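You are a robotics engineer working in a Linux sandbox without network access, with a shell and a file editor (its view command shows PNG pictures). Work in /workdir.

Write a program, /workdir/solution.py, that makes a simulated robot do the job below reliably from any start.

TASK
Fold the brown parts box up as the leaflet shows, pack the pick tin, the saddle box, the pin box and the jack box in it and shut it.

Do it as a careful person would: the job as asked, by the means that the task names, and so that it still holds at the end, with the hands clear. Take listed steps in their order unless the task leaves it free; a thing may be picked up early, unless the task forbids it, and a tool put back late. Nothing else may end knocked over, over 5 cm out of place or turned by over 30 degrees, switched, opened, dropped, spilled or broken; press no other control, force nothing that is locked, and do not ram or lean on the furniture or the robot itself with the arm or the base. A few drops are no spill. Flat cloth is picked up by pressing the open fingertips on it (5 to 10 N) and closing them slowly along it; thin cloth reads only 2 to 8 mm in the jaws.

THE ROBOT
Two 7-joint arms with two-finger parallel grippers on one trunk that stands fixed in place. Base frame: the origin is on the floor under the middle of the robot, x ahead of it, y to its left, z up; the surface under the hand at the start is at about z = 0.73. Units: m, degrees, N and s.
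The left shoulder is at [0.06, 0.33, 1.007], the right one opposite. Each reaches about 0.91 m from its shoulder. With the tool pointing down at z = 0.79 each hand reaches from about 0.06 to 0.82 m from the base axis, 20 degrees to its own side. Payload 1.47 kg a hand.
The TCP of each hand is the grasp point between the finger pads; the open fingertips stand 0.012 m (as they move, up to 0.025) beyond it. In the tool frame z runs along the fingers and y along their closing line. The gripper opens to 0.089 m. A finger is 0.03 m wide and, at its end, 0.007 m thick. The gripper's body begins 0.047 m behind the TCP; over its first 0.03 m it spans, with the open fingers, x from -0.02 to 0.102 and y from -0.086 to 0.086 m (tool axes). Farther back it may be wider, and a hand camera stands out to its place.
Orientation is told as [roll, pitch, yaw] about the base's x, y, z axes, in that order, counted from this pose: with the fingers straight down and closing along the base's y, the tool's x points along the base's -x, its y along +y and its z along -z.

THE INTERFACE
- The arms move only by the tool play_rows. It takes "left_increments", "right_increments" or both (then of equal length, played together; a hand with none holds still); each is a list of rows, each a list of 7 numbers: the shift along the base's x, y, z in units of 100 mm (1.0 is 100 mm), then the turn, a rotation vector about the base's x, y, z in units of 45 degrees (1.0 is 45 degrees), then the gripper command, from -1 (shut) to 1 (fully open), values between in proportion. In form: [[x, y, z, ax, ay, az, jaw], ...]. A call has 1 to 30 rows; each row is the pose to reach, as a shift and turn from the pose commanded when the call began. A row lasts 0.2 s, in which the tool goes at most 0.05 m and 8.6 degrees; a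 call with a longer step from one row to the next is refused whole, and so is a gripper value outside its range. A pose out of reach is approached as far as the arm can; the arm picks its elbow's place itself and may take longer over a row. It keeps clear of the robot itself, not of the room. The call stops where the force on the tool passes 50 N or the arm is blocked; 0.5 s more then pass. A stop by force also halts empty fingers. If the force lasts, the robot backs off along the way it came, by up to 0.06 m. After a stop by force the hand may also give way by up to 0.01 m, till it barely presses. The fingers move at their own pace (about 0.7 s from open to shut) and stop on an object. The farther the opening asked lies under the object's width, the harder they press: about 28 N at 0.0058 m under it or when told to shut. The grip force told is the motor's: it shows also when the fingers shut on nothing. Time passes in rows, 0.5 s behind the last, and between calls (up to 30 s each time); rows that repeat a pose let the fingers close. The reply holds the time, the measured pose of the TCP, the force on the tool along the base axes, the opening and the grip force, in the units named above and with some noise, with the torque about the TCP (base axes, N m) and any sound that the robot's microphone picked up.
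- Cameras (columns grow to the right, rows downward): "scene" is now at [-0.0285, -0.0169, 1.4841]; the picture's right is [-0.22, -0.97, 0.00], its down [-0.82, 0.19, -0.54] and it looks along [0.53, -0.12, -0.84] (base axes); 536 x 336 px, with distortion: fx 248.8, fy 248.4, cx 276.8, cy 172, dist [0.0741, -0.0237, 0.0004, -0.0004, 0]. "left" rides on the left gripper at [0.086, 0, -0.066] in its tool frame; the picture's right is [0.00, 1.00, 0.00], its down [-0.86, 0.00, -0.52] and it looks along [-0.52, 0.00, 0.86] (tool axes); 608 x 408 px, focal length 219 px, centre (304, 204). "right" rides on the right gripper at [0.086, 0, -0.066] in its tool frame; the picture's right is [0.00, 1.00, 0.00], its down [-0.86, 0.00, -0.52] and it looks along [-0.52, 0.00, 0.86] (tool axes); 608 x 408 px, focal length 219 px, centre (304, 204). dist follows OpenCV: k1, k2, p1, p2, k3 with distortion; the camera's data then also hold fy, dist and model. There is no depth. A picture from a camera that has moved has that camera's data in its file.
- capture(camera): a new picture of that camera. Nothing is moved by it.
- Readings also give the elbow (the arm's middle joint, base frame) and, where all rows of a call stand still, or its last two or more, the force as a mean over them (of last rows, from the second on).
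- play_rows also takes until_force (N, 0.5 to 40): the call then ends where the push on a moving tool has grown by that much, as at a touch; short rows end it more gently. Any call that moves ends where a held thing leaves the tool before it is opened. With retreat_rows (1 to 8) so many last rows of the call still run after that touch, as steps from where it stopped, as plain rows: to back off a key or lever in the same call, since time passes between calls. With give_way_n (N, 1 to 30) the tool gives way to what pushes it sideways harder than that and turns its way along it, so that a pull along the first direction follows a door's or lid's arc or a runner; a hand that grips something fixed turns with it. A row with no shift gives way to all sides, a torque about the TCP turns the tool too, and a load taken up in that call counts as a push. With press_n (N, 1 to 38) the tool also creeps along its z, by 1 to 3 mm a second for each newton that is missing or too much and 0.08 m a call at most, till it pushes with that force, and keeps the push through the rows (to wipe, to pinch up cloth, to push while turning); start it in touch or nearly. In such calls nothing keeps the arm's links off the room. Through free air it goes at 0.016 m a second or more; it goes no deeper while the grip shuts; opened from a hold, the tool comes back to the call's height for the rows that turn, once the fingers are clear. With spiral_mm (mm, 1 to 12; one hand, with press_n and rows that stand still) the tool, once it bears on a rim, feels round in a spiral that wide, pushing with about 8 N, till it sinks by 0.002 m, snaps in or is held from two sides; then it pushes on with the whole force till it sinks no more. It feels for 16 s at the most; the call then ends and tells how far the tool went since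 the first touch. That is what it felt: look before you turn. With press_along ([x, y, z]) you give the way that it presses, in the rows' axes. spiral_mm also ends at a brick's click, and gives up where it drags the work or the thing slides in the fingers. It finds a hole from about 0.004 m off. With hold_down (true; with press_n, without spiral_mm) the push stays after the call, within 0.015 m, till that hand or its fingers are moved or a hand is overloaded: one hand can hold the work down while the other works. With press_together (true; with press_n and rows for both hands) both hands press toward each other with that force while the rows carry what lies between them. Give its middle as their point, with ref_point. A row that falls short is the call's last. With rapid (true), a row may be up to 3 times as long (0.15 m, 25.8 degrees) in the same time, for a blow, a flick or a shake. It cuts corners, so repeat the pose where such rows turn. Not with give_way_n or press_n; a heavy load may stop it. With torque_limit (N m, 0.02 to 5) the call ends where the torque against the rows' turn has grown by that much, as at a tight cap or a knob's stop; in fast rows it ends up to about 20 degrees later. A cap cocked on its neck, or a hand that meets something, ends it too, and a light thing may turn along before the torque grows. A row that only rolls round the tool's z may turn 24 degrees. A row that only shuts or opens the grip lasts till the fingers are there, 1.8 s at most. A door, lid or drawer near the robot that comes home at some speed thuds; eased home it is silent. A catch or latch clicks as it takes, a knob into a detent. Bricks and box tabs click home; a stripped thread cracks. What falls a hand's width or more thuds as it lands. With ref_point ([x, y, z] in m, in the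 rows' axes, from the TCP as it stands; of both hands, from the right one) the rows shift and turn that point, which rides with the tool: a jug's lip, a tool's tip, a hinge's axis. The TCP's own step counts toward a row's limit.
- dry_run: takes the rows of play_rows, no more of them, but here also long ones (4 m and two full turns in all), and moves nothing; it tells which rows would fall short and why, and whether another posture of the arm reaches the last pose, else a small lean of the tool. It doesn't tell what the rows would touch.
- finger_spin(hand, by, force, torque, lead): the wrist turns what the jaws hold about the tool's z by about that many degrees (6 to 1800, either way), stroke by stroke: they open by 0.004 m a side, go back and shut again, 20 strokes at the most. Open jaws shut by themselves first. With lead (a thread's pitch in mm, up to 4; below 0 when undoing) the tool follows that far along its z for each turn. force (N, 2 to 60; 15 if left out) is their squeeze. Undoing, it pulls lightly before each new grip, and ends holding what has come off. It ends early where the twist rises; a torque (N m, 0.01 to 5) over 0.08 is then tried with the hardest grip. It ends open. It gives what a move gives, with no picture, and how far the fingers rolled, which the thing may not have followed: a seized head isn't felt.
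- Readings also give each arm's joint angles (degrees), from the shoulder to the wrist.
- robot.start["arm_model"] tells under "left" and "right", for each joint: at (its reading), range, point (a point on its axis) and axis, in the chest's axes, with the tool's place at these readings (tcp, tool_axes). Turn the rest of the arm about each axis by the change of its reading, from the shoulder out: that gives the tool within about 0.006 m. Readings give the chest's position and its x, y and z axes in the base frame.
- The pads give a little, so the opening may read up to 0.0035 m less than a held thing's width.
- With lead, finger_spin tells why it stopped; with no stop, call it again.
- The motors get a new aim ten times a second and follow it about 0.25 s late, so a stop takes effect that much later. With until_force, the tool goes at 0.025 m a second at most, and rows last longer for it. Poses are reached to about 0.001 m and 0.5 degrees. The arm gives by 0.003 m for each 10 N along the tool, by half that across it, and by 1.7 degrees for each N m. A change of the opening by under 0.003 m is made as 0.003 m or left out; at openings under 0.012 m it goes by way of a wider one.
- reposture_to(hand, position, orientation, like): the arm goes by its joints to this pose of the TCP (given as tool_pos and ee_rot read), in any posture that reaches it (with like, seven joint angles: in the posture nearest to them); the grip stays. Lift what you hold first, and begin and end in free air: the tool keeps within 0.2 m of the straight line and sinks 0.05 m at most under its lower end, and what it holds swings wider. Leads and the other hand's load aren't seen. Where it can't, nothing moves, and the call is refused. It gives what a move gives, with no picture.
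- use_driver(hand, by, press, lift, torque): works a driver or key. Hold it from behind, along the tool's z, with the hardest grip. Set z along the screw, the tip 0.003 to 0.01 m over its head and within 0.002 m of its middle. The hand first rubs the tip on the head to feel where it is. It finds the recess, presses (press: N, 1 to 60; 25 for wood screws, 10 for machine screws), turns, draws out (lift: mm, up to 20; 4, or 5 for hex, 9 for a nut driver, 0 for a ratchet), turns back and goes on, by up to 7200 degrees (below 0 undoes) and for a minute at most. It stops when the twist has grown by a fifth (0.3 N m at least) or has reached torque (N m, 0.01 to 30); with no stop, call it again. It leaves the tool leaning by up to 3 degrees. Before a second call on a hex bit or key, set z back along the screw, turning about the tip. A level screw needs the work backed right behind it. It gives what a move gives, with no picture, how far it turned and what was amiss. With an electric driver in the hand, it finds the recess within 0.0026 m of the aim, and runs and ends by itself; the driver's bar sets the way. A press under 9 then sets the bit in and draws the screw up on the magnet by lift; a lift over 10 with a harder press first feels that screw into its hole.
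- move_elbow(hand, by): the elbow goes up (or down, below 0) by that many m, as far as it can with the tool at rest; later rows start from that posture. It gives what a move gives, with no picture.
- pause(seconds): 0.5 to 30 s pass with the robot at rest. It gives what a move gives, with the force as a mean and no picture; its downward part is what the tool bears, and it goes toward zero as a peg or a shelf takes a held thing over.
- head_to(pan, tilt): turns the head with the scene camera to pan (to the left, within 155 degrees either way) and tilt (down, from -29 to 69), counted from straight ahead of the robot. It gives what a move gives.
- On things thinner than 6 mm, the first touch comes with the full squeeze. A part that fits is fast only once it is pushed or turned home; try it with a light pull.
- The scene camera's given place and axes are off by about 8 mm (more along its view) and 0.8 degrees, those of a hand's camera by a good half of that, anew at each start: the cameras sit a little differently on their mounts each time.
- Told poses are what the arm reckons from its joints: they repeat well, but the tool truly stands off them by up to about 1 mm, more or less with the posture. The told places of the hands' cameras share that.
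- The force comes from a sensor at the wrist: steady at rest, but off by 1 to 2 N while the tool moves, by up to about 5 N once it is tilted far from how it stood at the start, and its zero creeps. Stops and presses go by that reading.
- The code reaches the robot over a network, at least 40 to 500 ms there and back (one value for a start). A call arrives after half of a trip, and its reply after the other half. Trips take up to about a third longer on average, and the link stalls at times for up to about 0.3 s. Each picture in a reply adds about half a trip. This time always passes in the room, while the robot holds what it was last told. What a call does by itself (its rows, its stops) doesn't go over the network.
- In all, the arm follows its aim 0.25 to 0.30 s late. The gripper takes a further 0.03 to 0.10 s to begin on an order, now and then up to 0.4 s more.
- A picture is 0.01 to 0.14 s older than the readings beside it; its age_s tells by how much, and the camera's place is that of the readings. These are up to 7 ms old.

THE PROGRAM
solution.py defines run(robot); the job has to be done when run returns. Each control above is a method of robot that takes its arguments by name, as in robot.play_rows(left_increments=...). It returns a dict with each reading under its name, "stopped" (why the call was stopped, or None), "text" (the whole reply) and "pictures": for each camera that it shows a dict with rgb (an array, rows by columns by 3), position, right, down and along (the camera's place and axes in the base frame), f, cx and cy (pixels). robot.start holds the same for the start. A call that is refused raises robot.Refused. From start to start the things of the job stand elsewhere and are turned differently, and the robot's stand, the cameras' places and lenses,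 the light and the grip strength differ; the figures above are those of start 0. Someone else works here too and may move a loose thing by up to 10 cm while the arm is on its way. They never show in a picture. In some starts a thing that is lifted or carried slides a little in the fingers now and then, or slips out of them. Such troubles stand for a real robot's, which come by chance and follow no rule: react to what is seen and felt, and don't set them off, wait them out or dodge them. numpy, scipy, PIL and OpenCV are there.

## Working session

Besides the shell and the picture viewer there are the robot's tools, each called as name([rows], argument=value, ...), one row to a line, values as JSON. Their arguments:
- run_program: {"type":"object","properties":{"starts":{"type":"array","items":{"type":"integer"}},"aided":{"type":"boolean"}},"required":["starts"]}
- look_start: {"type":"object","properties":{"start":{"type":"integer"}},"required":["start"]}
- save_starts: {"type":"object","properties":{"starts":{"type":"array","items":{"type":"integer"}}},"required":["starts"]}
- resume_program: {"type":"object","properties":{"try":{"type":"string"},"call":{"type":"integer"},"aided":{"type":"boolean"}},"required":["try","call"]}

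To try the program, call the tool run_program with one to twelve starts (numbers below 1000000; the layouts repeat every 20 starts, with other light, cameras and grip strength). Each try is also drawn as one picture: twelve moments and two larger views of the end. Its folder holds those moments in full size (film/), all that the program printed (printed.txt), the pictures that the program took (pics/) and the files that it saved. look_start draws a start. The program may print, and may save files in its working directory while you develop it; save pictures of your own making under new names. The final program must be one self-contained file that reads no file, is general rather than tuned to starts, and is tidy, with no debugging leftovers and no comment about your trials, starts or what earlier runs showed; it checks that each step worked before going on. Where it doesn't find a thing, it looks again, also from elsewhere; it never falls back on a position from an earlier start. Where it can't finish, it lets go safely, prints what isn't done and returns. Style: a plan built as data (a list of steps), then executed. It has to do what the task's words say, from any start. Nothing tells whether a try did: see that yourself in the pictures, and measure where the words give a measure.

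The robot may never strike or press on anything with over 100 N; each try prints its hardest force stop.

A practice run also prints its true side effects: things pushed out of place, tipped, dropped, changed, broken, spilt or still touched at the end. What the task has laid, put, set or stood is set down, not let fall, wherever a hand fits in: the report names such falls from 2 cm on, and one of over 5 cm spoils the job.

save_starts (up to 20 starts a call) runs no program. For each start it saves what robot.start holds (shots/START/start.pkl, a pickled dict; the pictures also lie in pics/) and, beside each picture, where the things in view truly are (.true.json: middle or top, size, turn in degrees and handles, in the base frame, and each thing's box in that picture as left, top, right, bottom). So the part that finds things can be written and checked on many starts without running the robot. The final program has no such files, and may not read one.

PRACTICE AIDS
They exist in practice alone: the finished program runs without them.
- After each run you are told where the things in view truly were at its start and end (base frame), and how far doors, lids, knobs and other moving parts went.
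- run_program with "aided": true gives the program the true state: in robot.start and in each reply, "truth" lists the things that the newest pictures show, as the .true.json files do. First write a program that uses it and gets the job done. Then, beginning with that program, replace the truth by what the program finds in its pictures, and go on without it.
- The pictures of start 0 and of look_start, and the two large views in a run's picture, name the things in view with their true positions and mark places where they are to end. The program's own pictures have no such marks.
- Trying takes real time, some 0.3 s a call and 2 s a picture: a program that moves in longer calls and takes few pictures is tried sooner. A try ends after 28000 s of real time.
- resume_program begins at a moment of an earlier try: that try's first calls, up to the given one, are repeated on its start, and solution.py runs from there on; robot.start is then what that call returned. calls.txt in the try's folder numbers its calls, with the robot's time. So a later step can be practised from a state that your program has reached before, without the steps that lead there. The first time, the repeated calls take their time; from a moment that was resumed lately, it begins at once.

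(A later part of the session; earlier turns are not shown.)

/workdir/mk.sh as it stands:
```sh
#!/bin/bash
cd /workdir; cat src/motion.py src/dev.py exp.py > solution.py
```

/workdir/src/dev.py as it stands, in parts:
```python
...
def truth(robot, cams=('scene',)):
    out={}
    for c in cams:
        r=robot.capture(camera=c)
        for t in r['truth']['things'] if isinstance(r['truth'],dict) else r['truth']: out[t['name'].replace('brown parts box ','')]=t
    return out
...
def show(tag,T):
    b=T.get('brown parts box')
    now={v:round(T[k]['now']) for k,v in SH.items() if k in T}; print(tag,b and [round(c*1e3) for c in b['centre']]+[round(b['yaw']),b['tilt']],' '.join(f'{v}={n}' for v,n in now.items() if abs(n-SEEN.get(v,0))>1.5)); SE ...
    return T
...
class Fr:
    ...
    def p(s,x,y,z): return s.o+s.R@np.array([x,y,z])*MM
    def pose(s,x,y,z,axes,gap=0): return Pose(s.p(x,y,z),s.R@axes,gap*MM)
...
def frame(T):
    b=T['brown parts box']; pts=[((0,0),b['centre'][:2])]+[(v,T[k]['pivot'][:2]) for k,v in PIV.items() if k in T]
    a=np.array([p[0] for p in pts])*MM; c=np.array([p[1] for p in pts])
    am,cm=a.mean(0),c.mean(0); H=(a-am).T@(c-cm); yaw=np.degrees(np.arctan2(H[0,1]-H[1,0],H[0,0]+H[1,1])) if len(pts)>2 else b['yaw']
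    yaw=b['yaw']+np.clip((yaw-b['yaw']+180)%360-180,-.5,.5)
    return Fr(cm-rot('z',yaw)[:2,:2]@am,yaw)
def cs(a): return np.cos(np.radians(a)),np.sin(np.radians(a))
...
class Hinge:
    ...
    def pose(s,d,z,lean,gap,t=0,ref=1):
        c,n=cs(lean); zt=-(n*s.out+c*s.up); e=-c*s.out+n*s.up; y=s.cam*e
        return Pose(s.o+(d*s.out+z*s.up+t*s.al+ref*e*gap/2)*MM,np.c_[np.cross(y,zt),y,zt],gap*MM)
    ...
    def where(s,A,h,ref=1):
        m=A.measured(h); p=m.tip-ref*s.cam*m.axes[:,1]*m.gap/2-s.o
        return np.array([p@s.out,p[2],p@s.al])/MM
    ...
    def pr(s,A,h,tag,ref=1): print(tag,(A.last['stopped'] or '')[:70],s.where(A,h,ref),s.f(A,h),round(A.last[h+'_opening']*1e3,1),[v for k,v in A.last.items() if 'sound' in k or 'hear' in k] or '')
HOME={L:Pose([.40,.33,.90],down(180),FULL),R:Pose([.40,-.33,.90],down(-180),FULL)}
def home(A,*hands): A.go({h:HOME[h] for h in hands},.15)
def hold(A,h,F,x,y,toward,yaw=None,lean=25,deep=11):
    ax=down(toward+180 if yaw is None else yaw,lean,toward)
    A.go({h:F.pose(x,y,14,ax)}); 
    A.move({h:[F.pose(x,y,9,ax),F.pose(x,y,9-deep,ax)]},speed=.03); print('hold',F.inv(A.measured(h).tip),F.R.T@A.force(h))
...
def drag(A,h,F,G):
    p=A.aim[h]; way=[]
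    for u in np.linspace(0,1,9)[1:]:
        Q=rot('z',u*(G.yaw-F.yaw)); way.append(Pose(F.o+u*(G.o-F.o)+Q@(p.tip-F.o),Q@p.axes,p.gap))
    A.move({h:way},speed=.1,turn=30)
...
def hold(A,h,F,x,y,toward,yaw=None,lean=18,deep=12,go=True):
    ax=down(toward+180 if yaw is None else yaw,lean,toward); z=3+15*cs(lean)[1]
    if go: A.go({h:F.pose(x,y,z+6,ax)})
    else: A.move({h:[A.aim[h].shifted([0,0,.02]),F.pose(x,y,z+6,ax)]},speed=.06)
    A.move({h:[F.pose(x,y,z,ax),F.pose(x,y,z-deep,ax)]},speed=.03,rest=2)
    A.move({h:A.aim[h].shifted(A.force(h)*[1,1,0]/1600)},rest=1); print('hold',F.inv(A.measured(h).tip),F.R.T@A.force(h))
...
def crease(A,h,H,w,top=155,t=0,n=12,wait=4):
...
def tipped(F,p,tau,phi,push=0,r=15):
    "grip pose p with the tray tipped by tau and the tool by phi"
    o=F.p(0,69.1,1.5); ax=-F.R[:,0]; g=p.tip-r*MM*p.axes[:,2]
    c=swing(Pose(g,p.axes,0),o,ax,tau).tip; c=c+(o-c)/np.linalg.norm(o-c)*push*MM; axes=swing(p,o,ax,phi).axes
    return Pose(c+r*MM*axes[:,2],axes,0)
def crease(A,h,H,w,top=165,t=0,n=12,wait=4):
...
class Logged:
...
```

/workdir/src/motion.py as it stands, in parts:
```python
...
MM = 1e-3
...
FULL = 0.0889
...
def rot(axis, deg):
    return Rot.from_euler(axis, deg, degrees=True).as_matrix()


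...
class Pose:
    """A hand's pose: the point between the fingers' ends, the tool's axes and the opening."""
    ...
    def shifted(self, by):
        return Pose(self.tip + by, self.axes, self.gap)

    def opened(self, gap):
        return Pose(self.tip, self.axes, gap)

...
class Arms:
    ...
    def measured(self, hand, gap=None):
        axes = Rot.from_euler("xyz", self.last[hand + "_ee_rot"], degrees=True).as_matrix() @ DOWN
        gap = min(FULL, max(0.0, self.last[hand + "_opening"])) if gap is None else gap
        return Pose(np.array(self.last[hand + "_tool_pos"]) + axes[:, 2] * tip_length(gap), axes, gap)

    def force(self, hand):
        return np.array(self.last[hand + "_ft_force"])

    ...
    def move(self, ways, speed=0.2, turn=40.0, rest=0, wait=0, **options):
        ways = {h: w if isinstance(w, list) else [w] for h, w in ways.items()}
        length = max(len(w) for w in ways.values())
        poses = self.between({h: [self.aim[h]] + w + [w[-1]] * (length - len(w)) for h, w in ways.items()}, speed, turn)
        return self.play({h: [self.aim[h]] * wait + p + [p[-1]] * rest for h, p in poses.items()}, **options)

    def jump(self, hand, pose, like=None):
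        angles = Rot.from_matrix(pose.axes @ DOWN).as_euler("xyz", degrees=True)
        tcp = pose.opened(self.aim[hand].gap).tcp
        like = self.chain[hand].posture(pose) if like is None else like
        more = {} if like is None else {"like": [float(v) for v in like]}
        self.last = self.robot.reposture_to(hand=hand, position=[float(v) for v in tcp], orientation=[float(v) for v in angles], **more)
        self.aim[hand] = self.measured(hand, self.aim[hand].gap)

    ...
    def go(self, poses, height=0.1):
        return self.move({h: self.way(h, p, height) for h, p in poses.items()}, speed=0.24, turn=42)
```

resume_program(try="044_start0", call=232, aided=true)

```text
start 0: the program ran to its end; ended at 373 s after 5 calls; force stops 0; side effects: parts box lid is still touched; parts box left dust is still touched; picture: runs/045_start0/film.png
truly, at the start (base frame, m): brown parts box middle [0.424, 0.0, 0.731], turned -104.0 degrees; pick tin middle [0.458, -0.197, 0.738], turned 12.0 degrees; brown parts box inside top [0.425, -0.001, 0.733], turned -104.0 degrees; saddle box middle [0.362, -0.173, 0.738], turned 10.0 degrees; pin box middle [0.55, -0.21, 0.738], turned -13.0 degrees; jack box middle [0.416, -0.293, 0.739], turned -17.0 degrees; brown parts box left side middle [0.45, 0.108, 0.731], turned to 0.0 degrees (shut 90.0, open 0.0); brown parts box left back ear middle [0.541, 0.085, 0.731], turned to 0.0 degrees (shut 90.0, open 0.0); brown parts box back wall middle [0.515, -0.022, 0.731], turned to -0.0 degrees (shut 90.0, open 0.0); brown parts box left front ear middle [0.358, 0.13, 0.731], turned to -0.0 degrees (shut 90.0, open 0.0); brown parts box front wall middle [0.332, 0.022, 0.731], turned to -0.0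 degrees (shut 90.0, open 0.0); brown parts box wall top middle [0.305, 0.029, 0.731], turned to -0.0 degrees (shut 90.0, open 0.0); thumb nut middle [0.508, -0.572, 0.896], turned -90.0 degrees; brown parts box left lid wing middle [0.627, 0.053, 0.731], turned to 0.0 degrees (shut 90.0, open 0.0); brown parts box lid middle [0.601, -0.044, 0.731], turned to -0.0 degrees (shut 90.0, open 0.0); brown parts box right side middle [0.397, -0.108, 0.731], turned to 0.0 degrees (shut 90.0, open 0.0)
truly, at the end (base frame, m): brown parts box middle [0.561, 0.029, 0.778], turned 89.0 degrees; pick tin middle [0.329, -0.421, 0.738], turned 0.0 degrees; brown parts box inside top [0.559, 0.029, 0.778], turned 89.0 degrees; saddle box middle [0.33, -0.341, 0.738], turned 0.0 degrees; pin box middle [0.419, -0.401, 0.738], turned 0.0 degrees; brown parts box right lid wing middle [0.394, 0.119, 0.749], turned to 71.4 degrees (shut 90.0, open 0.0); brown parts box left lid wing middle [0.392, -0.069, 0.737], turned to 17.0 degrees (shut 90.0, open 0.0); brown parts box lid middle [0.396, 0.031, 0.731], turned to 0.1 degrees (shut 90.0, open 0.0); brown parts box lid flap middle [0.312, 0.032, 0.731], turned to 0.2 degrees (shut 90.0, open 0.0); brown parts box right back ear middle [0.494, 0.089, 0.751], turned to 85.0 degrees (shut 90.0, open 0.0); brown parts box back wall middle [0.485, 0.03, 0.731], turned to 41.7 degrees (shut 90.0, open 0.0); brown parts box left back ear middle [0.493, -0.03, 0.751], turned to 85.0 degrees (shut 90.0, open 0.0); brown parts box right side middle [0.546, 0.116, 0.796], turned to 88.8 degrees (shut 90.0, open 0.0); brown parts box left side middle [0.543, -0.058, 0.796], turned to 88.8 degrees (shut 90.0, open 0.0); brown parts box wall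 top middle [0.577, 0.028, 0.859], turned to 81.3 degrees (shut 90.0, open 0.0); brown parts box inner wall middle [0.59, 0.028, 0.838], turned to 97.8 degrees (shut 90.0, open 0.0)
truly, parts that move: brown parts box left side turns from 90 (shut) to 0 (open) degrees: 0 at the start, 0 to 88.8 on the way, 88.8 at the end; brown parts box left back ear turns from 90 (shut) to 0 (open) degrees: 0 at the start, 0 to 85.1 on the way, 85 at the end; brown parts box back wall turns from 90 (shut) to 0 (open) degrees: -0 at the start, -0 to 42.3 on the way, 41.7 at the end; brown parts box left front ear turns from 90 (shut) to 0 (open) degrees: -0 at the start, -0 to -0 on the way, -0 at the end; brown parts box front wall turns from 90 (shut) to 0 (open) degrees: -0 at the start, -0 to -0 on the way, -0 at the end; brown parts box wall top turns from 90 (shut) to 0 (open) degrees: -0 at the start, -0 to 81.3 on the way, 81.3 at the end; brown parts box left lid wing turns from 90 (shut) to 0 (open) degrees: 0 at the start, 0 to 17 on the way, 17 at the end; brown parts box lid turns from 90 (shut) to 0 (open) degrees: -0 at the start, -0 to 0.1 on the way, 0.1 at the end
[-53.6, -35.2, 51.8, 149.3, 31.2, 57.7, -24.6] [-25.0, 44.9, 63.7, 122.0, 139.0, -26.6, -29.2]
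top  [35.5 13.7 -7.1] [16.4  0.4 -0.8] 53.6 
 [561, 29, 778, 89, 42] LS=89 RS=89 LBE=85 RBE=85 WT=81 IW=98 BW=42 LW=17 RW=71
time_s: 373.0
left_tool_pos: [0.3948, 0.0794, 0.7603]
left_ee_rot: [1.0, -24.7, -90.8]
left_ft_force: [-0.4, 2.5, 29.1]
left_still pressing with: 28
left_wrist_torque: [0.16, 0.06, -0.05]
left_opening: 0.0
left_finger_force: 22.0
left_joint angles: [-25.1, 44.9, 63.7, 122.0, 139.0, -26.9, -29.2]
left_elbow: [0.282, 0.382, 1.1981]
right_tool_pos: [0.3768, -0.0781, 0.7769]
right_ee_rot: [-34.0, 0.5, 178.9]
right_ft_force: [-0.8, -16.4, 0.4]
right_wrist_torque: [-0.6, 0.06, 0.2]
right_opening: 0.0536
right_finger_force: 8.5
right_joint angles: [-85.9, -17.2, 116.3, 147.5, 89.6, 42.2, -45.0]
right_elbow: [0.0989, -0.2182, 1.2797]
right joints allow a turn about the tool's z of: [220.0, -130.0]
chest position: [-0.0004, -0.0004, 1.007]
chest axes: [[1.0, 0.0, 0.0004], [0.0, 1.0, 0.0004], [-0.0004, -0.0004, 1.0]]
head pan, tilt: [-13.0, 57.2]
```

```bash
cd /workdir && cat runs/045_start0/log.txt; python3 -c "
import pickle
s=pickle.load(open('shots/0/start.pkl','rb')); print(s['arm_model']['right']['range'])"
```

```text
365.4 play_rows [] None 
   r q=[-69.3, -34.4, 111.5, 139.6, 57.4, 39.6, -2.3] p=[0.3768, -0.0779, 0.76] f=[0.8, 0.2, -0.1] o=0.0504 {"right joints allow a turn about the tool's z of": [180.0, -200.0]}
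367.4 play_rows [] None 
   r q=[-71.5, -35.7, 113.9, 138.5, 58.4, 40.1, -2.8] p=[0.3764, -0.0761, 0.7522] f=[-12.7, -4.4, 42.4] o=0.0564 {"right joints allow a turn about the tool's z of": [190.0, -210.0]}
368.2 play_rows [] None 
   r q=[-71.4, -35.9, 113.8, 138.4, 58.2, 40.3, -2.5] p=[0.3764, -0.0757, 0.7525] f=[-11.4, -4.5, 37.9] o=0.0553 {"right joints allow a turn about the tool's z of": [180.0, -210.0]}
373.0 play_rows ['press_n', 'press_along'] None 
   r q=[-85.9, -17.2, 116.3, 147.5, 89.6, 42.2, -45.0] p=[0.3768, -0.0781, 0.7769] f=[-0.8, -16.4, 0.4] o=0.0536 {"right joints allow a turn about the tool's z of": [220.0, -130.0]}
[[-175.0, 175.0], [-116.0, 118.0], [-175.0, 175.0], [-3.0, 181.0], [-175.0, 175.0], [-95.0, 178.0], [-175.0, 175.0]]
```

```bash
cd /workdir
cat >> src/dev.py <<'EOF'
def sync(A,*hands):
    for h in hands: A.aim[h]=A.measured(h,A.aim[h].gap)
def up(A,*hands,by=.07): A.move({h:A.aim[h].shifted([0,0,by]) for h in hands},speed=.12); sync(A,*hands)
def reset(A,*hands):
    for h in hands: A.jump(h,HOME[h])
EOF
cat > exp.py <<'EOF'
def run(robot):
    robot=Logged(robot); A=Arms(robot); reset(A,L,R)
    G=Fr((.582,.0375),90); show('',truth(robot))
    hold(A,R,G,-40,190,180,lean=25,height=.1)
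    crease(A,L,Hinge(G,(35,246),(0,1),cam=1),41,top=178,wait=8)
    up(A,L,R); home(A,L,R); T=truth(robot); show('',T); print({k:T[k].get('pivot') for k in T if 'lid' in k or 'back wall' in k})
EOF
./mk.sh
```

```text
(no output)
```

resume_program(try="044_start0", call=249, aided=true)

```text
start 0: the program crashed; ended at 429 s after 12 calls; force stops 0; side effects: parts box lid is still touched; parts box flap is still touched; picture: runs/046_start0/film.png
truly, at the start (base frame, m): brown parts box middle [0.424, 0.0, 0.731], turned -104.0 degrees; pick tin middle [0.458, -0.197, 0.738], turned 12.0 degrees; brown parts box inside top [0.425, -0.001, 0.733], turned -104.0 degrees; saddle box middle [0.362, -0.173, 0.738], turned 10.0 degrees; pin box middle [0.55, -0.21, 0.738], turned -13.0 degrees; jack box middle [0.416, -0.293, 0.739], turned -17.0 degrees; brown parts box left side middle [0.45, 0.108, 0.731], turned to 0.0 degrees (shut 90.0, open 0.0); brown parts box left back ear middle [0.541, 0.085, 0.731], turned to 0.0 degrees (shut 90.0, open 0.0); brown parts box back wall middle [0.515, -0.022, 0.731], turned to -0.0 degrees (shut 90.0, open 0.0); brown parts box left front ear middle [0.358, 0.13, 0.731], turned to -0.0 degrees (shut 90.0, open 0.0); brown parts box front wall middle [0.332, 0.022, 0.731], turned to -0.0 degrees (shut 90.0, open 0.0); brown parts box wall top middle [0.305, 0.029, 0.731], turned to -0.0 degrees (shut 90.0, open 0.0); thumb nut middle [0.508, -0.572, 0.896], turned -90.0 degrees; brown parts box left lid wing middle [0.627, 0.053, 0.731], turned to 0.0 degrees (shut 90.0, open 0.0); brown parts box lid middle [0.601, -0.044, 0.731], turned to -0.0 degrees (shut 90.0, open 0.0); brown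 parts box right side middle [0.397, -0.108, 0.731], turned to 0.0 degrees (shut 90.0, open 0.0)
truly, at the end (base frame, m): brown parts box middle [0.567, 0.033, 0.777], turned 89.0 degrees; pick tin middle [0.329, -0.421, 0.738], turned 0.0 degrees; brown parts box inside top [0.565, 0.033, 0.777], turned 89.0 degrees; saddle box middle [0.33, -0.341, 0.738], turned 0.0 degrees; pin box middle [0.419, -0.401, 0.738], turned 0.0 degrees; jack box middle [0.416, -0.293, 0.739], turned -17.0 degrees; brown parts box left lid wing middle [0.398, -0.043, 0.749], turned to 100.6 degrees (shut 90.0, open 0.0); brown parts box lid flap middle [0.318, 0.037, 0.736], turned to 12.6 degrees (shut 90.0, open 0.0); brown parts box lid middle [0.402, 0.036, 0.731], turned to 0.1 degrees (shut 90.0, open 0.0); brown parts box right lid wing middle [0.4, 0.123, 0.749], turned to 71.4 degrees (shut 90.0, open 0.0); brown parts box left back ear middle [0.498, -0.026, 0.751], turned to 84.8 degrees (shut 90.0, open 0.0); brown parts box back wall middle [0.49, 0.034, 0.731], turned to 40.5 degrees (shut 90.0, open 0.0); brown parts box right back ear middle [0.5, 0.094, 0.751], turned to 84.8 degrees (shut 90.0, open 0.0); brown parts box left side middle [0.55, -0.054, 0.795], turned to 88.8 degrees (shut 90.0, open 0.0); brown parts box right side middle [0.553, 0.12, 0.795], turned to 88.8 degrees (shut 90.0, open 0.0); brown parts box wall top middle [0.585, 0.033, 0.857], turned to 81.3 degrees (shut 90.0, open 0.0)
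truly, parts that move: brown parts box left side turns from 90 (shut) to 0 (open) degrees: 0 at the start, 0 to 88.8 on the way, 88.8 at the end; brown parts box left back ear turns from 90 (shut) to 0 (open) degrees: 0 at the start, 0 to 85 on the way, 84.8 at the end; brown parts box back wall turns from 90 (shut) to 0 (open) degrees: -0 at the start, -0 to 41.7 on the way, 40.5 at the end; brown parts box left front ear turns from 90 (shut) to 0 (open) degrees: -0 at the start, -0 to -0 on the way, -0 at the end; brown parts box front wall turns from 90 (shut) to 0 (open) degrees: -0 at the start, -0 to -0 on the way, -0 at the end; brown parts box wall top turns from 90 (shut) to 0 (open) degrees: -0 at the start, -0 to 81.3 on the way, 81.3 at the end; brown parts box left lid wing turns from 90 (shut) to 0 (open) degrees: 0 at the start, 0 to 168.8 on the way, 100.6 at the end; brown parts box lid turns from 90 (shut) to 0 (open) degrees: -0 at the start, -0 to 0.1 on the way, 0.1 at the end
 [564, 37, 777, 90, 41] LS=89 RS=89 RBE=85 WT=81 LW=101 RW=71
hold [-39.9 189.4   9.3] [ 0.6  1.  29.2]
STOP 429 row 14 (row 14: joint 7 at its end (1 is at the shoulder); short by 0.003 m and 2.0 degrees)
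top  [36.2  9.3 -2. ] [10.7  0.  -3. ] 50.4 
 [567, 33, 777, 89, 41] LBE=85 BW=40 FL=13
Traceback (most recent call last):
  File "solution.py", line 384, in run
    crease(A,L,Hinge(G,(35,246),(0,1),cam=1),41,top=178,wait=8)
    ~~~~~~^^^^^^^^^^^^^^^^^^^^^^^^^^^^^^^^^^^^^^^^^^^^^^^^^^^^^
  File "solution.py", line 354, in crease
    z0=pry(A,h,H,w,[(w*(cs(a)[0]-1),w*cs(a)[1],3+.7*a) for a in (12,24,36,48)],n=n,t=t)
  File "solution.py", line 325, in pry
    assert not why
           ^^^^^^^
AssertionError
```

```bash
cd /workdir && cut -c1-130 runs/046_start0/log.txt | grep -v "^[0-9.]* play_rows \[\] None" | head -30; tail -1 runs/046_start0/calls.txt
```

```text
408.8 reposture_to ['hand', 'position', 'orientation', 'like'] None 
   l q=[-0.1, -21.6, 0.0, 147.9, 0.0, 53.4, 0.0] p=[0.3999, 0.3304, 0.9117] f=[-0.3, 0.4, -0.2] o=0.0888 
410.6 reposture_to ['hand', 'position', 'orientation', 'like'] None 
   r q=[0.1, -21.5, -0.2, 147.8, 0.1, 53.7, -0.4] p=[0.3996, -0.33, 0.9122] f=[0.7, 0.0, -0.2] o=0.0888 
   r q=[13.3, 17.5, 28.7, 139.8, 52.7, 13.5, 79.5] p=[0.3925, -0.0128, 0.7674] f=[0.3, 0.2, 0.1] o=0.0 {"right joints allow a turn
   r q=[13.5, 18.9, 28.8, 139.5, 53.3, 12.2, 78.5] p=[0.3927, -0.0126, 0.7611] f=[-10.2, -6.4, 33.6] o=0.0 {"right joints allow a 
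   r q=[11.8, 19.0, 31.0, 139.9, 56.2, 10.8, 75.4] p=[0.3923, -0.0128, 0.7612] f=[-0.2, 1.2, 26.6] o=0.0 {"right joints allow a tu
418.9 play_rows ['press_n', 'press_along', 'hold_down'] None 
   r q=[11.8, 19.0, 31.0, 139.9, 56.2, 10.7, 75.4] p=[0.3922, -0.0128, 0.7612] f=[-1.0, 0.6, 29.2] o=0.0 {"right joints allow a tu
   l q=[-8.7, 3.8, 53.2, 153.1, -12.9, 22.8, 146.0] p=[0.3133, 0.0723, 0.7746] f=[-0.1, 0.0, 0.0] o=0.0504 {"left joints allow a t
   l q=[-4.4, 10.3, 46.2, 152.0, -26.8, 20.7, 156.0] p=[0.3135, 0.0722, 0.7539] f=[-1.6, 2.7, 8.8] o=0.0512 {"left joints allow a 
   l q=[-4.4, 10.1, 46.1, 152.1, -26.9, 20.5, 156.0] p=[0.3148, 0.0726, 0.7543] f=[-0.3, -0.3, 0.7] o=0.0504 {"left joints allow a
429.1 play_rows ['press_n', 'press_along'] None 
   l q=[18.2, 3.6, 24.4, 155.6, -45.5, 15.1, 175.3] p=[0.3189, 0.0743, 0.7672] f=[-10.7, 3.0, 0.0] o=0.0504 {'left hand out of rea
261 429.2 s capture
```

```bash
cd /workdir && cat >> src/dev.py <<'EOF'
def frame2(T):
    P={'lid':(0,118),'left lid wing':(-82,182),'right lid wing':(82,182),'lid flap':(0,246)}
    yaw=T['brown parts box']['yaw']; pts=[(v,T[k]['pivot'][:2]) for k,v in P.items() if k in T]
    a=np.array([p[0] for p in pts])*MM; c=np.array([p[1] for p in pts]); am,cm=a.mean(0),c.mean(0); H=(a-am).T@(c-cm)
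    if len(pts)>2: yaw+=np.clip((np.degrees(np.arctan2(H[0,1]-H[1,0],H[0,0]+H[1,1]))-yaw+180)%360-180,-.5,.5)
    return Fr(cm-rot('z',yaw)[:2,:2]@am,yaw)
EOF
cat > exp.py <<'EOF'
def run(robot):
    robot=Logged(robot); A=Arms(robot); A.aim={L:A.measured(L,0),R:A.measured(R,FULL)}
    F=Fr((.458,.015),-1); G=Fr((.565,-.047),65); drag(A,L,F,G)
    q=A.aim[L].opened(.04); A.move({L:[q,q.shifted(-.06*q.axes[:,2])]},speed=.08); home(A,L); reset(A,L,R)
    T=show('pose3',truth(robot)); G=frame2(T); print(G.o,G.yaw)
    hold(A,L,G,40,185,0,lean=25)
    crease(A,R,Hinge(G,(-82,196),(-1,0),cam=-1),41,top=170,wait=6)
    up(A,L,R); home(A,L,R); reset(A,L,R); G=frame2(show('',truth(robot)))
    hold(A,R,G,-40,190,180,lean=25)
    crease(A,L,Hinge(G,(82,196),(1,0),cam=1),41,top=170,wait=6)
    up(A,L); G=frame2(show('',truth(robot)))
    crease(A,L,Hinge(G,(35,246),(0,1),cam=1),41,top=178,wait=8)
    up(A,L,R); home(A,L,R); reset(A,L,R); T=truth(robot); show('',T); G=frame2(T); print(G.o*1e3,G.yaw)
EOF
./mk.sh
```

```text
(no output)
```

resume_program(try="041_start0", call=199, aided=true)

```text
start 0: the program crashed; ended at 419 s after 54 calls; force stops 0; side effects: parts box lid is still touched; parts box flap is still touched; picture: runs/047_start0/film.png
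truly, at the start (base frame, m): brown parts box middle [0.424, 0.0, 0.731], turned -104.0 degrees; pick tin middle [0.458, -0.197, 0.738], turned 12.0 degrees; brown parts box inside top [0.425, -0.001, 0.733], turned -104.0 degrees; saddle box middle [0.362, -0.173, 0.738], turned 10.0 degrees; pin box middle [0.55, -0.21, 0.738], turned -13.0 degrees; jack box middle [0.416, -0.293, 0.739], turned -17.0 degrees; brown parts box left side middle [0.45, 0.108, 0.731], turned to 0.0 degrees (shut 90.0, open 0.0); brown parts box left back ear middle [0.541, 0.085, 0.731], turned to 0.0 degrees (shut 90.0, open 0.0); brown parts box back wall middle [0.515, -0.022, 0.731], turned to -0.0 degrees (shut 90.0, open 0.0); brown parts box left front ear middle [0.358, 0.13, 0.731], turned to -0.0 degrees (shut 90.0, open 0.0); brown parts box front wall middle [0.332, 0.022, 0.731], turned to -0.0 degrees (shut 90.0, open 0.0); brown parts box wall top middle [0.305, 0.029, 0.731], turned to -0.0 degrees (shut 90.0, open 0.0); thumb nut middle [0.508, -0.572, 0.896], turned -90.0 degrees; brown parts box left lid wing middle [0.627, 0.053, 0.731], turned to 0.0 degrees (shut 90.0, open 0.0); brown parts box lid middle [0.601, -0.044, 0.731], turned to -0.0 degrees (shut 90.0, open 0.0); brown parts box right side middle [0.397, -0.108, 0.731], turned to 0.0 degrees (shut 90.0, open 0.0)
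truly, at the end (base frame, m): brown parts box middle [0.548, -0.043, 0.777], turned 64.0 degrees; pick tin middle [0.329, -0.421, 0.738], turned 0.0 degrees; brown parts box inside top [0.546, -0.042, 0.777], turned 64.0 degrees; saddle box middle [0.33, -0.341, 0.738], turned 0.0 degrees; pin box middle [0.419, -0.401, 0.738], turned 0.0 degrees; brown parts box left lid wing middle [0.362, -0.041, 0.75], turned to 96.3 degrees (shut 90.0, open 0.0); brown parts box lid flap middle [0.325, 0.066, 0.738], turned to 18.7 degrees (shut 90.0, open 0.0); brown parts box lid middle [0.4, 0.029, 0.731], turned to 0.1 degrees (shut 90.0, open 0.0); brown parts box right lid wing middle [0.432, 0.102, 0.75], turned to 99.0 degrees (shut 90.0, open 0.0); brown parts box left back ear middle [0.461, -0.067, 0.751], turned to 84.9 degrees (shut 90.0, open 0.0); brown parts box back wall middle [0.479, -0.01, 0.731], turned to 41.1 degrees (shut 90.0, open 0.0); brown parts box right back ear middle [0.513, 0.04, 0.751], turned to 84.9 degrees (shut 90.0, open 0.0); brown parts box left side middle [0.495, -0.114, 0.796], turned to 88.8 degrees (shut 90.0, open 0.0); brown parts box right side middle [0.572, 0.042, 0.796], turned to 88.8 degrees (shut 90.0, open 0.0); brown parts box wall top middle [0.563, -0.051, 0.858], turned to 81.4 degrees (shut 90.0, open 0.0); brown parts box left front ear middle [0.552, -0.11, 0.839], turned to 89.6 degrees (shut 90.0, open 0.0)
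truly, parts that move: brown parts box left side turns from 90 (shut) to 0 (open) degrees: 0 at the start, 0 to 89.9 on the way, 88.8 at the end; brown parts box left back ear turns from 90 (shut) to 0 (open) degrees: 0 at the start, 0 to 90 on the way, 84.9 at the end; brown parts box back wall turns from 90 (shut) to 0 (open) degrees: -0 at the start, -0 to 90.5 on the way, 41.1 at the end; brown parts box left front ear turns from 90 (shut) to 0 (open) degrees: -0 at the start, -0 to 90 on the way, 89.6 at the end; brown parts box front wall turns from 90 (shut) to 0 (open) degrees: -0 at the start, -0 to 90.5 on the way, 89.5 at the end; brown parts box wall top turns from 90 (shut) to 0 (open) degrees: -0 at the start, -0 to 81.7 on the way, 81.4 at the end; brown parts box left lid wing turns from 90 (shut) to 0 (open) degrees: 0 at the start, 0 to 163.1 on the way, 96.3 at the end; brown parts box lid turns from 90 (shut) to 0 (open) degrees: -0 at the start, -0 to 14.6 on the way, 0.1 at the end
pose3 [547, -40, 778, 65, 42] LS=89 LFE=90 LBE=85 WT=81
[ 0.6 -0.   0.7] 65.16924513569239
hold [ 40.5 184.9   8.2] [-1.2  0.3 28.1]
top  [25.2 30.5 -1.3] [12.7  7.3  0.2] 52.0 
 [547, -39, 777, 65, 42] RS=89 RFE=90 RBE=85 BW=42 LW=44
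ramp [547, -39, 778, 65, 42] LW=89
pin  [-26.   10.5   1. ] [1.8 2.4 0.8] 0.0 
 [547, -39, 777, 65, 42] LW=163
done [547, -39, 777, 65, 42] LW=96
 [547, -39, 777, 65, 41] 
hold [-40.4 190.4   9.4] [ 2.4  0.3 27.1]
top  [23.  32.5 -0.5] [8.6 5.1 3.3] 51.2 
 [547, -39, 777, 65, 41] RW=55
ramp [547, -39, 777, 65, 41] RW=98
pin  [-25.    8.5  -0.6] [ 3.8  3.5 -0.4] 0.0 
 [547, -39, 777, 65, 41] RW=168
done [547, -39, 777, 65, 41] RW=99
 [547, -39, 777, 65, 41] 
STOP 419 row 16 (row 16: joint 7 at its end (1 is at the shoulder); short by 0.002 m and 1.0 degrees)
top  [34.3 13.8 -0.7] [13.8  2.1 -3.6] 49.7 
 [548, -43, 777, 64, 41] FL=19
Traceback (most recent call last):
  File "solution.py", line 397, in run
    crease(A,L,Hinge(G,(35,246),(0,1),cam=1),41,top=178,wait=8)
    ~~~~~~^^^^^^^^^^^^^^^^^^^^^^^^^^^^^^^^^^^^^^^^^^^^^^^^^^^^^
  File "solution.py", line 354, in crease
    z0=pry(A,h,H,w,[(w*(cs(a)[0]-1),w*cs(a)[1],3+.7*a) for a in (12,24,36,48)],n=n,t=t)
  File "solution.py", line 325, in pry
    assert not why
           ^^^^^^^
AssertionError
```

```bash
cd /workdir && grep -v "^[0-9.]* play_rows \[\] None" runs/047_start0/log.txt | sed 's/ o=.*//' | tail -22 | cut -c1-120; tail -8 runs/047_start0/calls.txt
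```

```text
   r q=[3.5, 20.3, 48.9, 146.3, 59.9, -8.6, 101.1] p=[0.3689, -0.0103, 0.7671] f=[0.5, -0.4, 0.0]
   r q=[1.6, 23.2, 50.9, 146.0, 59.7, -11.6, 99.8] p=[0.3692, -0.0106, 0.761] f=[-7.5, -8.1, 35.2]
   r q=[-2.3, 25.2, 54.9, 146.8, 57.9, -14.3, 100.1] p=[0.3689, -0.0109, 0.7611] f=[-0.3, 1.4, 30.1]
374.3 play_rows ['press_n', 'press_along', 'hold_down'] None 
   r q=[-2.4, 25.3, 55.0, 146.9, 57.8, -14.3, 100.1] p=[0.3689, -0.0109, 0.7612] f=[0.7, 2.3, 27.1]
   l q=[15.2, 11.9, 11.4, 139.6, 1.6, 28.7, -0.2] p=[0.4305, 0.134, 0.7738] f=[-0.1, 0.3, 0.1]
   l q=[15.8, 15.2, 10.8, 139.7, 0.3, 25.3, 0.9] p=[0.4301, 0.1332, 0.7539] f=[-1.6, 0.6, 5.2]
   l q=[15.9, 15.2, 11.0, 139.6, 0.4, 25.4, 0.9] p=[0.4295, 0.1311, 0.7541] f=[-0.2, -0.1, 0.7]
384.8 play_rows ['press_n', 'press_along'] None 
   l q=[-8.5, 15.8, 23.4, 133.9, 41.9, 46.8, -43.8] p=[0.4269, 0.1259, 0.7956] f=[0.6, 9.2, 5.1]
   l q=[-11.4, 23.9, 20.7, 130.1, 40.5, 47.6, -49.6] p=[0.4405, 0.1559, 0.7606] f=[1.0, 0.4, 0.3]
   l q=[19.5, 12.0, 13.0, 138.9, -4.3, 29.3, 11.3] p=[0.4139, 0.0989, 0.7765] f=[3.1, 4.2, -2.2]
   l q=[-2.0, 16.6, 19.0, 136.1, 27.2, 35.0, -31.9] p=[0.4406, 0.1572, 0.7645] f=[0.9, 0.4, -0.2]
   l q=[7.8, 15.6, 21.0, 138.8, 21.9, 27.6, -16.6] p=[0.4129, 0.095, 0.7618] f=[2.0, 3.3, 3.5]
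403.2 pause ['seconds'] None  
   l q=[2.8, 12.1, 18.8, 138.3, 21.9, 33.3, -22.5] p=[0.4329, 0.1402, 0.7817] f=[0.4, 0.1, -0.3]
   l q=[2.1, 1.8, 18.5, 136.3, 21.5, 45.3, -20.0] p=[0.4331, 0.1404, 0.8516] f=[0.5, 0.2, -0.2]
   l q=[0.8, 2.1, 38.9, 154.7, -5.5, 20.7, 109.6] p=[0.333, 0.0985, 0.7736] f=[0.1, 0.1, 0.0]
   l q=[2.4, 7.5, 35.2, 154.0, -16.1, 17.7, 117.3] p=[0.3334, 0.0983, 0.754] f=[-2.0, 1.9, 10.2]
   l q=[2.4, 7.6, 35.0, 153.8, -16.3, 17.6, 117.4] p=[0.335, 0.0977, 0.754] f=[-1.0, 0.0, 1.2]
419.0 play_rows ['press_n', 'press_along'] None 
   l q=[13.6, 3.1, 15.1, 156.9, -79.4, 1.9, 172.2] p=[0.3379, 0.0981, 0.7735] f=[-11.0, 9.1, 2.1]
246 407.2 s capture
247 408.4 s play_rows
248 408.5 s capture
249 413.0 s play_rows
250 414.4 s play_rows
251 415.2 s play_rows
252 419.0 s play_rows
253 419.1 s capture
```

```bash
cd /workdir && cat >> src/dev.py <<'EOF'
def crease(A,h,H,w,top=172,t=0,n=12,wait=6,l=33,jump=False):
    g=40; P=lambda d,z,gap=g,ref=1: H.pose(d,z,l,gap,t,ref)
    if jump:
        A.move({h:Pose([*A.aim[h].tip[:2],max(.85,A.aim[h].tip[2])],A.aim[h].axes,g*MM)}); A.jump(h,P(w+8,100))
    A.go({h:P(w+8,20)},.08); A.move({h:[P(w+8,8),P(w+8,0)]},speed=.04); z0=H.where(A,h)[1]; H.pr(A,h,'table')
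    A.move({h:P(w+4,z0)})
    why=A.move({h:[P(4+w*cs(a)[0],z0+w*cs(a)[1]) for a in (12,24,36,48)]},speed=.02,wait=8,press_n=n,press_along=list(-H.out)); H.pr(A,h,'top'); show('',truth(A.robot))
    assert not why
    def arc(a,r): return P(r*cs(a)[0]+1.5*cs(a)[1],1.5+r*cs(a)[1]-1.5*cs(a)[0])
    A.move({h:[arc(40,w),arc(30,w+12),P(w+7,z0+3)]},speed=.05)
    r=w*.6
    A.move({h:[P(w-12,z0+3)]+[arc(a,q) for a,q in ((25,w-13),(40,w-16),(60,r),(80,r),(100,r))]},speed=.04); show('ramp',truth(A.robot))
    A.move({h:[arc(80,r),arc(60,r),arc(40,r),P(w+12,16),P(w+8,12,0,0)]},speed=.06)
    q=w*.62
    def pin(a): c,s_=cs(a); return P(q*c+4*s_+3,1.5+q*s_-1.5*c+2,0,0)
    way=[P(28,14,0,0),P(12,q*.9,0,0)]+[pin(a) for a in np.linspace(110,top,4)]
    A.move({h:way},speed=.05); A.robot.pause(seconds=wait); H.pr(A,h,'pin',0); show('',truth(A.robot))
    A.move({h:way[-2::-1]+[P(34,30,0,0)]},speed=.025); show('done',truth(A.robot))
EOF
cat > exp.py <<'EOF'
def run(robot):
    robot=Logged(robot); A=Arms(robot)
    G=frame2(show('',truth(robot)))
    crease(A,L,Hinge(G,(35,246),(0,1),cam=1),41,top=178,wait=8,jump=True)
    up(A,L,R); home(A,L,R); reset(A,L,R); T=truth(robot); show('',T); G=frame2(T); print(G.o*1e3,G.yaw)
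EOF
./mk.sh
```

```text
(no output)
```

resume_program(try="047_start0", call=248, aided=true)

```text
start 0: the program ran to its end; ended at 457 s after 22 calls; force stops 0; side effects: none; picture: runs/048_start0/film.png
truly, at the start (base frame, m): brown parts box middle [0.424, 0.0, 0.731], turned -104.0 degrees; pick tin middle [0.458, -0.197, 0.738], turned 12.0 degrees; brown parts box inside top [0.425, -0.001, 0.733], turned -104.0 degrees; saddle box middle [0.362, -0.173, 0.738], turned 10.0 degrees; pin box middle [0.55, -0.21, 0.738], turned -13.0 degrees; jack box middle [0.416, -0.293, 0.739], turned -17.0 degrees; brown parts box left side middle [0.45, 0.108, 0.731], turned to 0.0 degrees (shut 90.0, open 0.0); brown parts box left back ear middle [0.541, 0.085, 0.731], turned to 0.0 degrees (shut 90.0, open 0.0); brown parts box back wall middle [0.515, -0.022, 0.731], turned to -0.0 degrees (shut 90.0, open 0.0); brown parts box left front ear middle [0.358, 0.13, 0.731], turned to -0.0 degrees (shut 90.0, open 0.0); brown parts box front wall middle [0.332, 0.022, 0.731], turned to -0.0 degrees (shut 90.0, open 0.0); brown parts box wall top middle [0.305, 0.029, 0.731], turned to -0.0 degrees (shut 90.0, open 0.0); thumb nut middle [0.508, -0.572, 0.896], turned -90.0 degrees; brown parts box left lid wing middle [0.627, 0.053, 0.731], turned to 0.0 degrees (shut 90.0, open 0.0); brown parts box lid middle [0.601, -0.044, 0.731], turned to -0.0 degrees (shut 90.0, open 0.0); brown parts box right side middle [0.397, -0.108, 0.731], turned to 0.0 degrees (shut 90.0, open 0.0)
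truly, at the end (base frame, m): brown parts box middle [0.548, -0.046, 0.776], turned 63.0 degrees; pick tin middle [0.329, -0.421, 0.738], turned 0.0 degrees; brown parts box inside top [0.545, -0.045, 0.776], turned 63.0 degrees; saddle box middle [0.33, -0.341, 0.738], turned 0.0 degrees; pin box middle [0.419, -0.401, 0.738], turned 0.0 degrees; jack box middle [0.416, -0.293, 0.739], turned -17.0 degrees; brown parts box left side middle [0.494, -0.116, 0.795], turned to 88.8 degrees (shut 90.0, open 0.0); thumb nut middle [0.508, -0.572, 0.896], turned -90.0 degrees; brown parts box right lid wing middle [0.432, 0.101, 0.75], turned to 98.5 degrees (shut 90.0, open 0.0); folded teal t-shirt middle [0.533, 0.533, 0.761], turned -89.0 degrees; thumb nut middle [0.564, -0.572, 0.896], turned -90.0 degrees; slide stand middle [0.293, 0.55, 0.759], turned -90.0 degrees; folded teal t-shirt middle [0.536, 0.537, 0.74], turned -91.0 degrees; brown parts box left back ear middle [0.46, -0.068, 0.751], turned to 84.8 degrees (shut 90.0, open 0.0); brown parts box wall top middle [0.564, -0.054, 0.857], turned to 81.4 degrees (shut 90.0, open 0.0); brown parts box lid flap middle [0.324, 0.066, 0.732], turned to 0.8 degrees (shut 90.0, open 0.0)
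truly, parts that move: brown parts box left side turns from 90 (shut) to 0 (open) degrees: 0 at the start, 0 to 88.9 on the way, 88.8 at the end; brown parts box left back ear turns from 90 (shut) to 0 (open) degrees: 0 at the start, 0 to 86.1 on the way, 84.8 at the end; brown parts box back wall turns from 90 (shut) to 0 (open) degrees: -0 at the start, -0 to 49.6 on the way, 40.4 at the end; brown parts box left front ear turns from 90 (shut) to 0 (open) degrees: -0 at the start, -0 to -0 on the way, -0 at the end; brown parts box front wall turns from 90 (shut) to 0 (open) degrees: -0 at the start, -0 to 90 on the way, 89.5 at the end; brown parts box wall top turns from 90 (shut) to 0 (open) degrees: -0 at the start, -0 to 81.5 on the way, 81.4 at the end; brown parts box left lid wing turns from 90 (shut) to 0 (open) degrees: 0 at the start, 0 to 163.2 on the way, 94 at the end; brown parts box lid turns from 90 (shut) to 0 (open) degrees: -0 at the start, -0.1 to 0.4 on the way, -0.1 at the end
 [547, -38, 777, 65, 42] LS=89 RS=89 LBE=85 RBE=85 WT=81 BW=42 LW=96 RW=98
table  [50.5  0.8  0. ] [3.5 5.6 0.3] 40.8 
top  [ 4.6 31.1 -0.2] [0.7 1.1 0.1] 40.4 
 [547, -40, 777, 64, 42] IW=98
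ramp [549, -46, 777, 63, 41] 
pin  [-22.8   5.6   0.3] [0.7 1.3 0.2] 0.0 
 [548, -46, 777, 63, 41] 
done [548, -46, 777, 63, 41] 
 [548, -46, 776, 63, 40] 
[561.1 -54.2 730. ] 63.0
```

```bash
cd /workdir && grep  "^   l" runs/048_start0/log.txt | sed 's/ p=.*//' | head -12; tail -1 runs/048_start0/calls.txt
```

```text
   l q=[2.3, -0.7, 17.8, 134.9, 21.3, 49.4, -19.2]
   l q=[67.1, -13.0, 2.4, 161.7, 105.5, -22.8, 22.9]
   l q=[62.9, 6.9, -3.4, 175.3, 31.9, -34.6, 92.7]
   l q=[60.4, 14.1, -2.9, 174.4, 25.6, -39.9, 97.9]
   l q=[60.1, 14.0, -3.1, 173.8, 25.4, -39.3, 97.5]
   l q=[60.5, 6.8, -6.2, 168.1, 32.2, -28.2, 86.1]
   l q=[59.9, 13.4, -2.4, 174.2, 26.4, -39.4, 97.1]
   l q=[59.3, 9.1, -6.0, 166.5, 30.9, -28.6, 86.9]
   l q=[61.0, 13.8, 0.1, 176.7, 28.8, -41.9, 98.9]
   l q=[54.2, 18.6, -3.3, 164.9, 22.6, -35.7, 93.9]
   l q=[60.3, 7.4, 0.1, 175.1, 33.3, -35.1, 92.3]
   l q=[66.2, -11.8, 4.4, 165.0, 95.5, -22.1, 34.7]
270 457.0 s capture
```

```bash
cd /workdir && python3 - <<'EOF'
s=open('src/dev.py').read(); i=s.rfind('def crease('); open('src/dev.py','w').write(s[:i])
EOF
cat >> src/dev.py <<'EOF'
def regrip(A,F,tau):
    H=Hinge(F,(0,-69.1),(0,-1),cam=-1); p=H.pose(-3.5,10,0,0,ref=0); q=tipped(F,p,tau,tau)
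    A.go({L:q.opened(.04).shifted(-.06*q.axes[:,2])},.17); A.move({L:[q.opened(.04),q]},speed=.08,rest=1); print('regrip',A.last['left_opening'],A.force(L)); return p
def letgo(A):
    q=A.aim[L].opened(.04); A.move({L:[q,q.shifted(-.06*q.axes[:,2])]},speed=.08); home(A,L)
EOF
cat > exp.py <<'EOF'
def run(robot):
    robot=Logged(robot); A=Arms(robot); A.aim={L:A.measured(L,0),R:A.measured(R,FULL)}
    F=Fr((.458,.015),-1); G=Fr((.45,-.06),0); drag(A,L,F,G); letgo(A); reset(A,L,R)
    G=frame2(show('pose2',truth(robot)))
    hold(A,R,G,-55,195,180,yaw=0,lean=25,height=.17)
    crease(A,L,Hinge(G,(40,246),(0,1),cam=1),41,top=178,wait=8)
    up(A,L,R,by=.16); home(A,L,R); reset(A,L,R); F=frame2(show('',truth(robot)))
    regrip(A,F,42); G=Fr((.575,-.01),78); drag(A,L,F,G); letgo(A); reset(A,L)
    G=frame2(show('pose3',truth(robot)))
    hold(A,L,G,40,185,0,lean=25)
    crease(A,R,Hinge(G,(-82,196),(-1,0),cam=-1),41,top=164,wait=6)
    up(A,L,R); home(A,L,R); reset(A,L,R); G=frame2(show('',truth(robot)))
    hold(A,R,G,-40,185,180,lean=25)
    crease(A,L,Hinge(G,(82,196),(1,0),cam=1),41,top=164,wait=6)
    up(A,L,R); home(A,L,R); reset(A,L,R); F=frame2(show('',truth(robot)))
    p=regrip(A,F,42); G=Fr((.45,-.03),0); drag(A,L,F,G)
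    p=Hinge(G,(0,-69.1),(0,-1),cam=-1).pose(-3.5,10,0,0,ref=0)
    A.move({L:[tipped(G,p,t,t) for t in (30,20,10,0)]},speed=.08,turn=20); letgo(A); reset(A,L); T=show('flat',truth(robot)); F=frame(T); print(F.o*1e3,F.yaw)
EOF
./mk.sh
```

```text
(no output)
```

resume_program(try="041_start0", call=199, aided=true)

```text
start 0: the program ran to its end; ended at 511 s after 91 calls; force stops 0; side effects: none; picture: runs/049_start0/film.png
truly, at the start (base frame, m): brown parts box middle [0.424, 0.0, 0.731], turned -104.0 degrees; pick tin middle [0.458, -0.197, 0.738], turned 12.0 degrees; brown parts box inside top [0.425, -0.001, 0.733], turned -104.0 degrees; saddle box middle [0.362, -0.173, 0.738], turned 10.0 degrees; pin box middle [0.55, -0.21, 0.738], turned -13.0 degrees; jack box middle [0.416, -0.293, 0.739], turned -17.0 degrees; brown parts box left side middle [0.45, 0.108, 0.731], turned to 0.0 degrees (shut 90.0, open 0.0); brown parts box left back ear middle [0.541, 0.085, 0.731], turned to 0.0 degrees (shut 90.0, open 0.0); brown parts box back wall middle [0.515, -0.022, 0.731], turned to -0.0 degrees (shut 90.0, open 0.0); brown parts box left front ear middle [0.358, 0.13, 0.731], turned to -0.0 degrees (shut 90.0, open 0.0); brown parts box front wall middle [0.332, 0.022, 0.731], turned to -0.0 degrees (shut 90.0, open 0.0); brown parts box wall top middle [0.305, 0.029, 0.731], turned to -0.0 degrees (shut 90.0, open 0.0); thumb nut middle [0.508, -0.572, 0.896], turned -90.0 degrees; brown parts box left lid wing middle [0.627, 0.053, 0.731], turned to 0.0 degrees (shut 90.0, open 0.0); brown parts box lid middle [0.601, -0.044, 0.731], turned to -0.0 degrees (shut 90.0, open 0.0); brown parts box right side middle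 [0.397, -0.108, 0.731], turned to 0.0 degrees (shut 90.0, open 0.0)
truly, at the end (base frame, m): brown parts box middle [0.457, -0.015, 0.731], turned 9.0 degrees; pick tin middle [0.329, -0.421, 0.738], turned 0.0 degrees; brown parts box inside top [0.457, -0.014, 0.733], turned 9.0 degrees; saddle box middle [0.33, -0.341, 0.738], turned 0.0 degrees; pin box middle [0.419, -0.401, 0.738], turned 0.0 degrees; jack box middle [0.416, -0.293, 0.739], turned -17.0 degrees; brown parts box lid flap middle [0.428, 0.174, 0.855], turned to 102.6 degrees (shut 90.0, open 0.0); brown parts box lid middle [0.433, 0.14, 0.802], turned to -0.2 degrees (shut 90.0, open 0.0); brown parts box left lid wing middle [0.354, 0.119, 0.819], turned to 93.8 degrees (shut 90.0, open 0.0); brown parts box right lid wing middle [0.513, 0.144, 0.819], turned to 96.3 degrees (shut 90.0, open 0.0); thumb nut middle [0.508, -0.572, 0.896], turned -90.0 degrees; folded teal t-shirt middle [0.533, 0.533, 0.761], turned -89.0 degrees; brown parts box wall top middle [0.467, -0.08, 0.781], turned to 81.9 degrees (shut 90.0, open 0.0); thumb nut middle [0.564, -0.572, 0.896], turned -90.0 degrees; slide stand middle [0.293, 0.55, 0.759], turned -90.0 degrees; brown parts box front wall middle [0.468, -0.084, 0.756], turned to 89.5 degrees (shut 90.0, open 0.0)
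truly, parts that move: brown parts box left side turns from 90 (shut) to 0 (open) degrees: 0 at the start, 0 to 88.9 on the way, 88.9 at the end; brown parts box left back ear turns from 90 (shut) to 0 (open) degrees: 0 at the start, 0 to 86.1 on the way, 85 at the end; brown parts box back wall turns from 90 (shut) to 0 (open) degrees: -0 at the start, -0 to 49.6 on the way, 41 at the end; brown parts box left front ear turns from 90 (shut) to 0 (open) degrees: -0 at the start, -0 to -0 on the way, -0 at the end; brown parts box front wall turns from 90 (shut) to 0 (open) degrees: -0 at the start, -0 to 90.5 on the way, 89.5 at the end; brown parts box wall top turns from 90 (shut) to 0 (open) degrees: -0 at the start, -0 to 82.1 on the way, 81.9 at the end; brown parts box left lid wing turns from 90 (shut) to 0 (open) degrees: 0 at the start, 0 to 159.8 on the way, 93.8 at the end; brown parts box lid turns from 90 (shut) to 0 (open) degrees: -0 at the start, -0.2 to 0.3 on the way, -0.2 at the end
pose2 [450, -41, 778, 0, 42] RFE=90 FW=90 WT=81 IW=98
hold [-54.  195.6   9.2] [-0.6 -2.5 29.8]
top  [21.1 33.7 -2.1] [10.5  7.8  0.4] 49.7 
 [444, -44, 778, -2, 42] LS=89 RS=89 LBE=85 RBE=85 BW=42 FL=52
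ramp [444, -44, 778, -2, 42] FL=94
pin  [-26.6   6.1   1.4] [5.6 8.1 1.8] 0.0 
 [444, -44, 778, -2, 42] 
done [444, -44, 778, -2, 42] 
 [443, -45, 777, -2, 41] FL=103
regrip 0.0092 [ 0.8 -0.1  2.6]
pose3 [558, -7, 777, 78, 42] 
hold [ 40.5 184.7   8.5] [-1.8  0.1 28.5]
top  [25.2 31.5 -0. ] [11.2  6.4 -2. ] 50.4 
 [558, -6, 777, 78, 42] LW=46
ramp [558, -6, 777, 78, 41] LW=89
pin  [-24.3  12.    0.4] [2.6 2.8 0.6] 0.0 
 [558, -6, 777, 78, 41] LW=160
done [558, -6, 777, 78, 41] LW=94
 [558, -6, 777, 78, 41] 
hold [-40.3 185.    9.5] [ 0.4 -0.8 25.6]
top  [23.  33.1 -0.4] [ 8.3  4.9 -0.3] 49.1 
 [558, -6, 777, 78, 41] RW=56
ramp [558, -6, 777, 78, 41] RW=96
pin  [-22.7  10.2   0.8] [ 3.3  2.6 -0.5] 0.0 
 [558, -6, 777, 78, 41] RW=163
done [558, -5, 777, 78, 41] RW=96
 [558, -6, 777, 78, 41] 
regrip 0.0096 [-0.2  0.3  3.9]
STOP 503 row 7 (row 7: joint 7 at its end (1 is at the shoulder); short by 0.003 m and 1.0 degrees)
STOP 505 row 1 (row 1: joint 6, 7 at its end (1 is at the shoulder); short by 0.021 m and 0.0 degrees)
flat [457, -15, 731, 9, 0] 
[457.1 -14.9 730. ] 9.0
```

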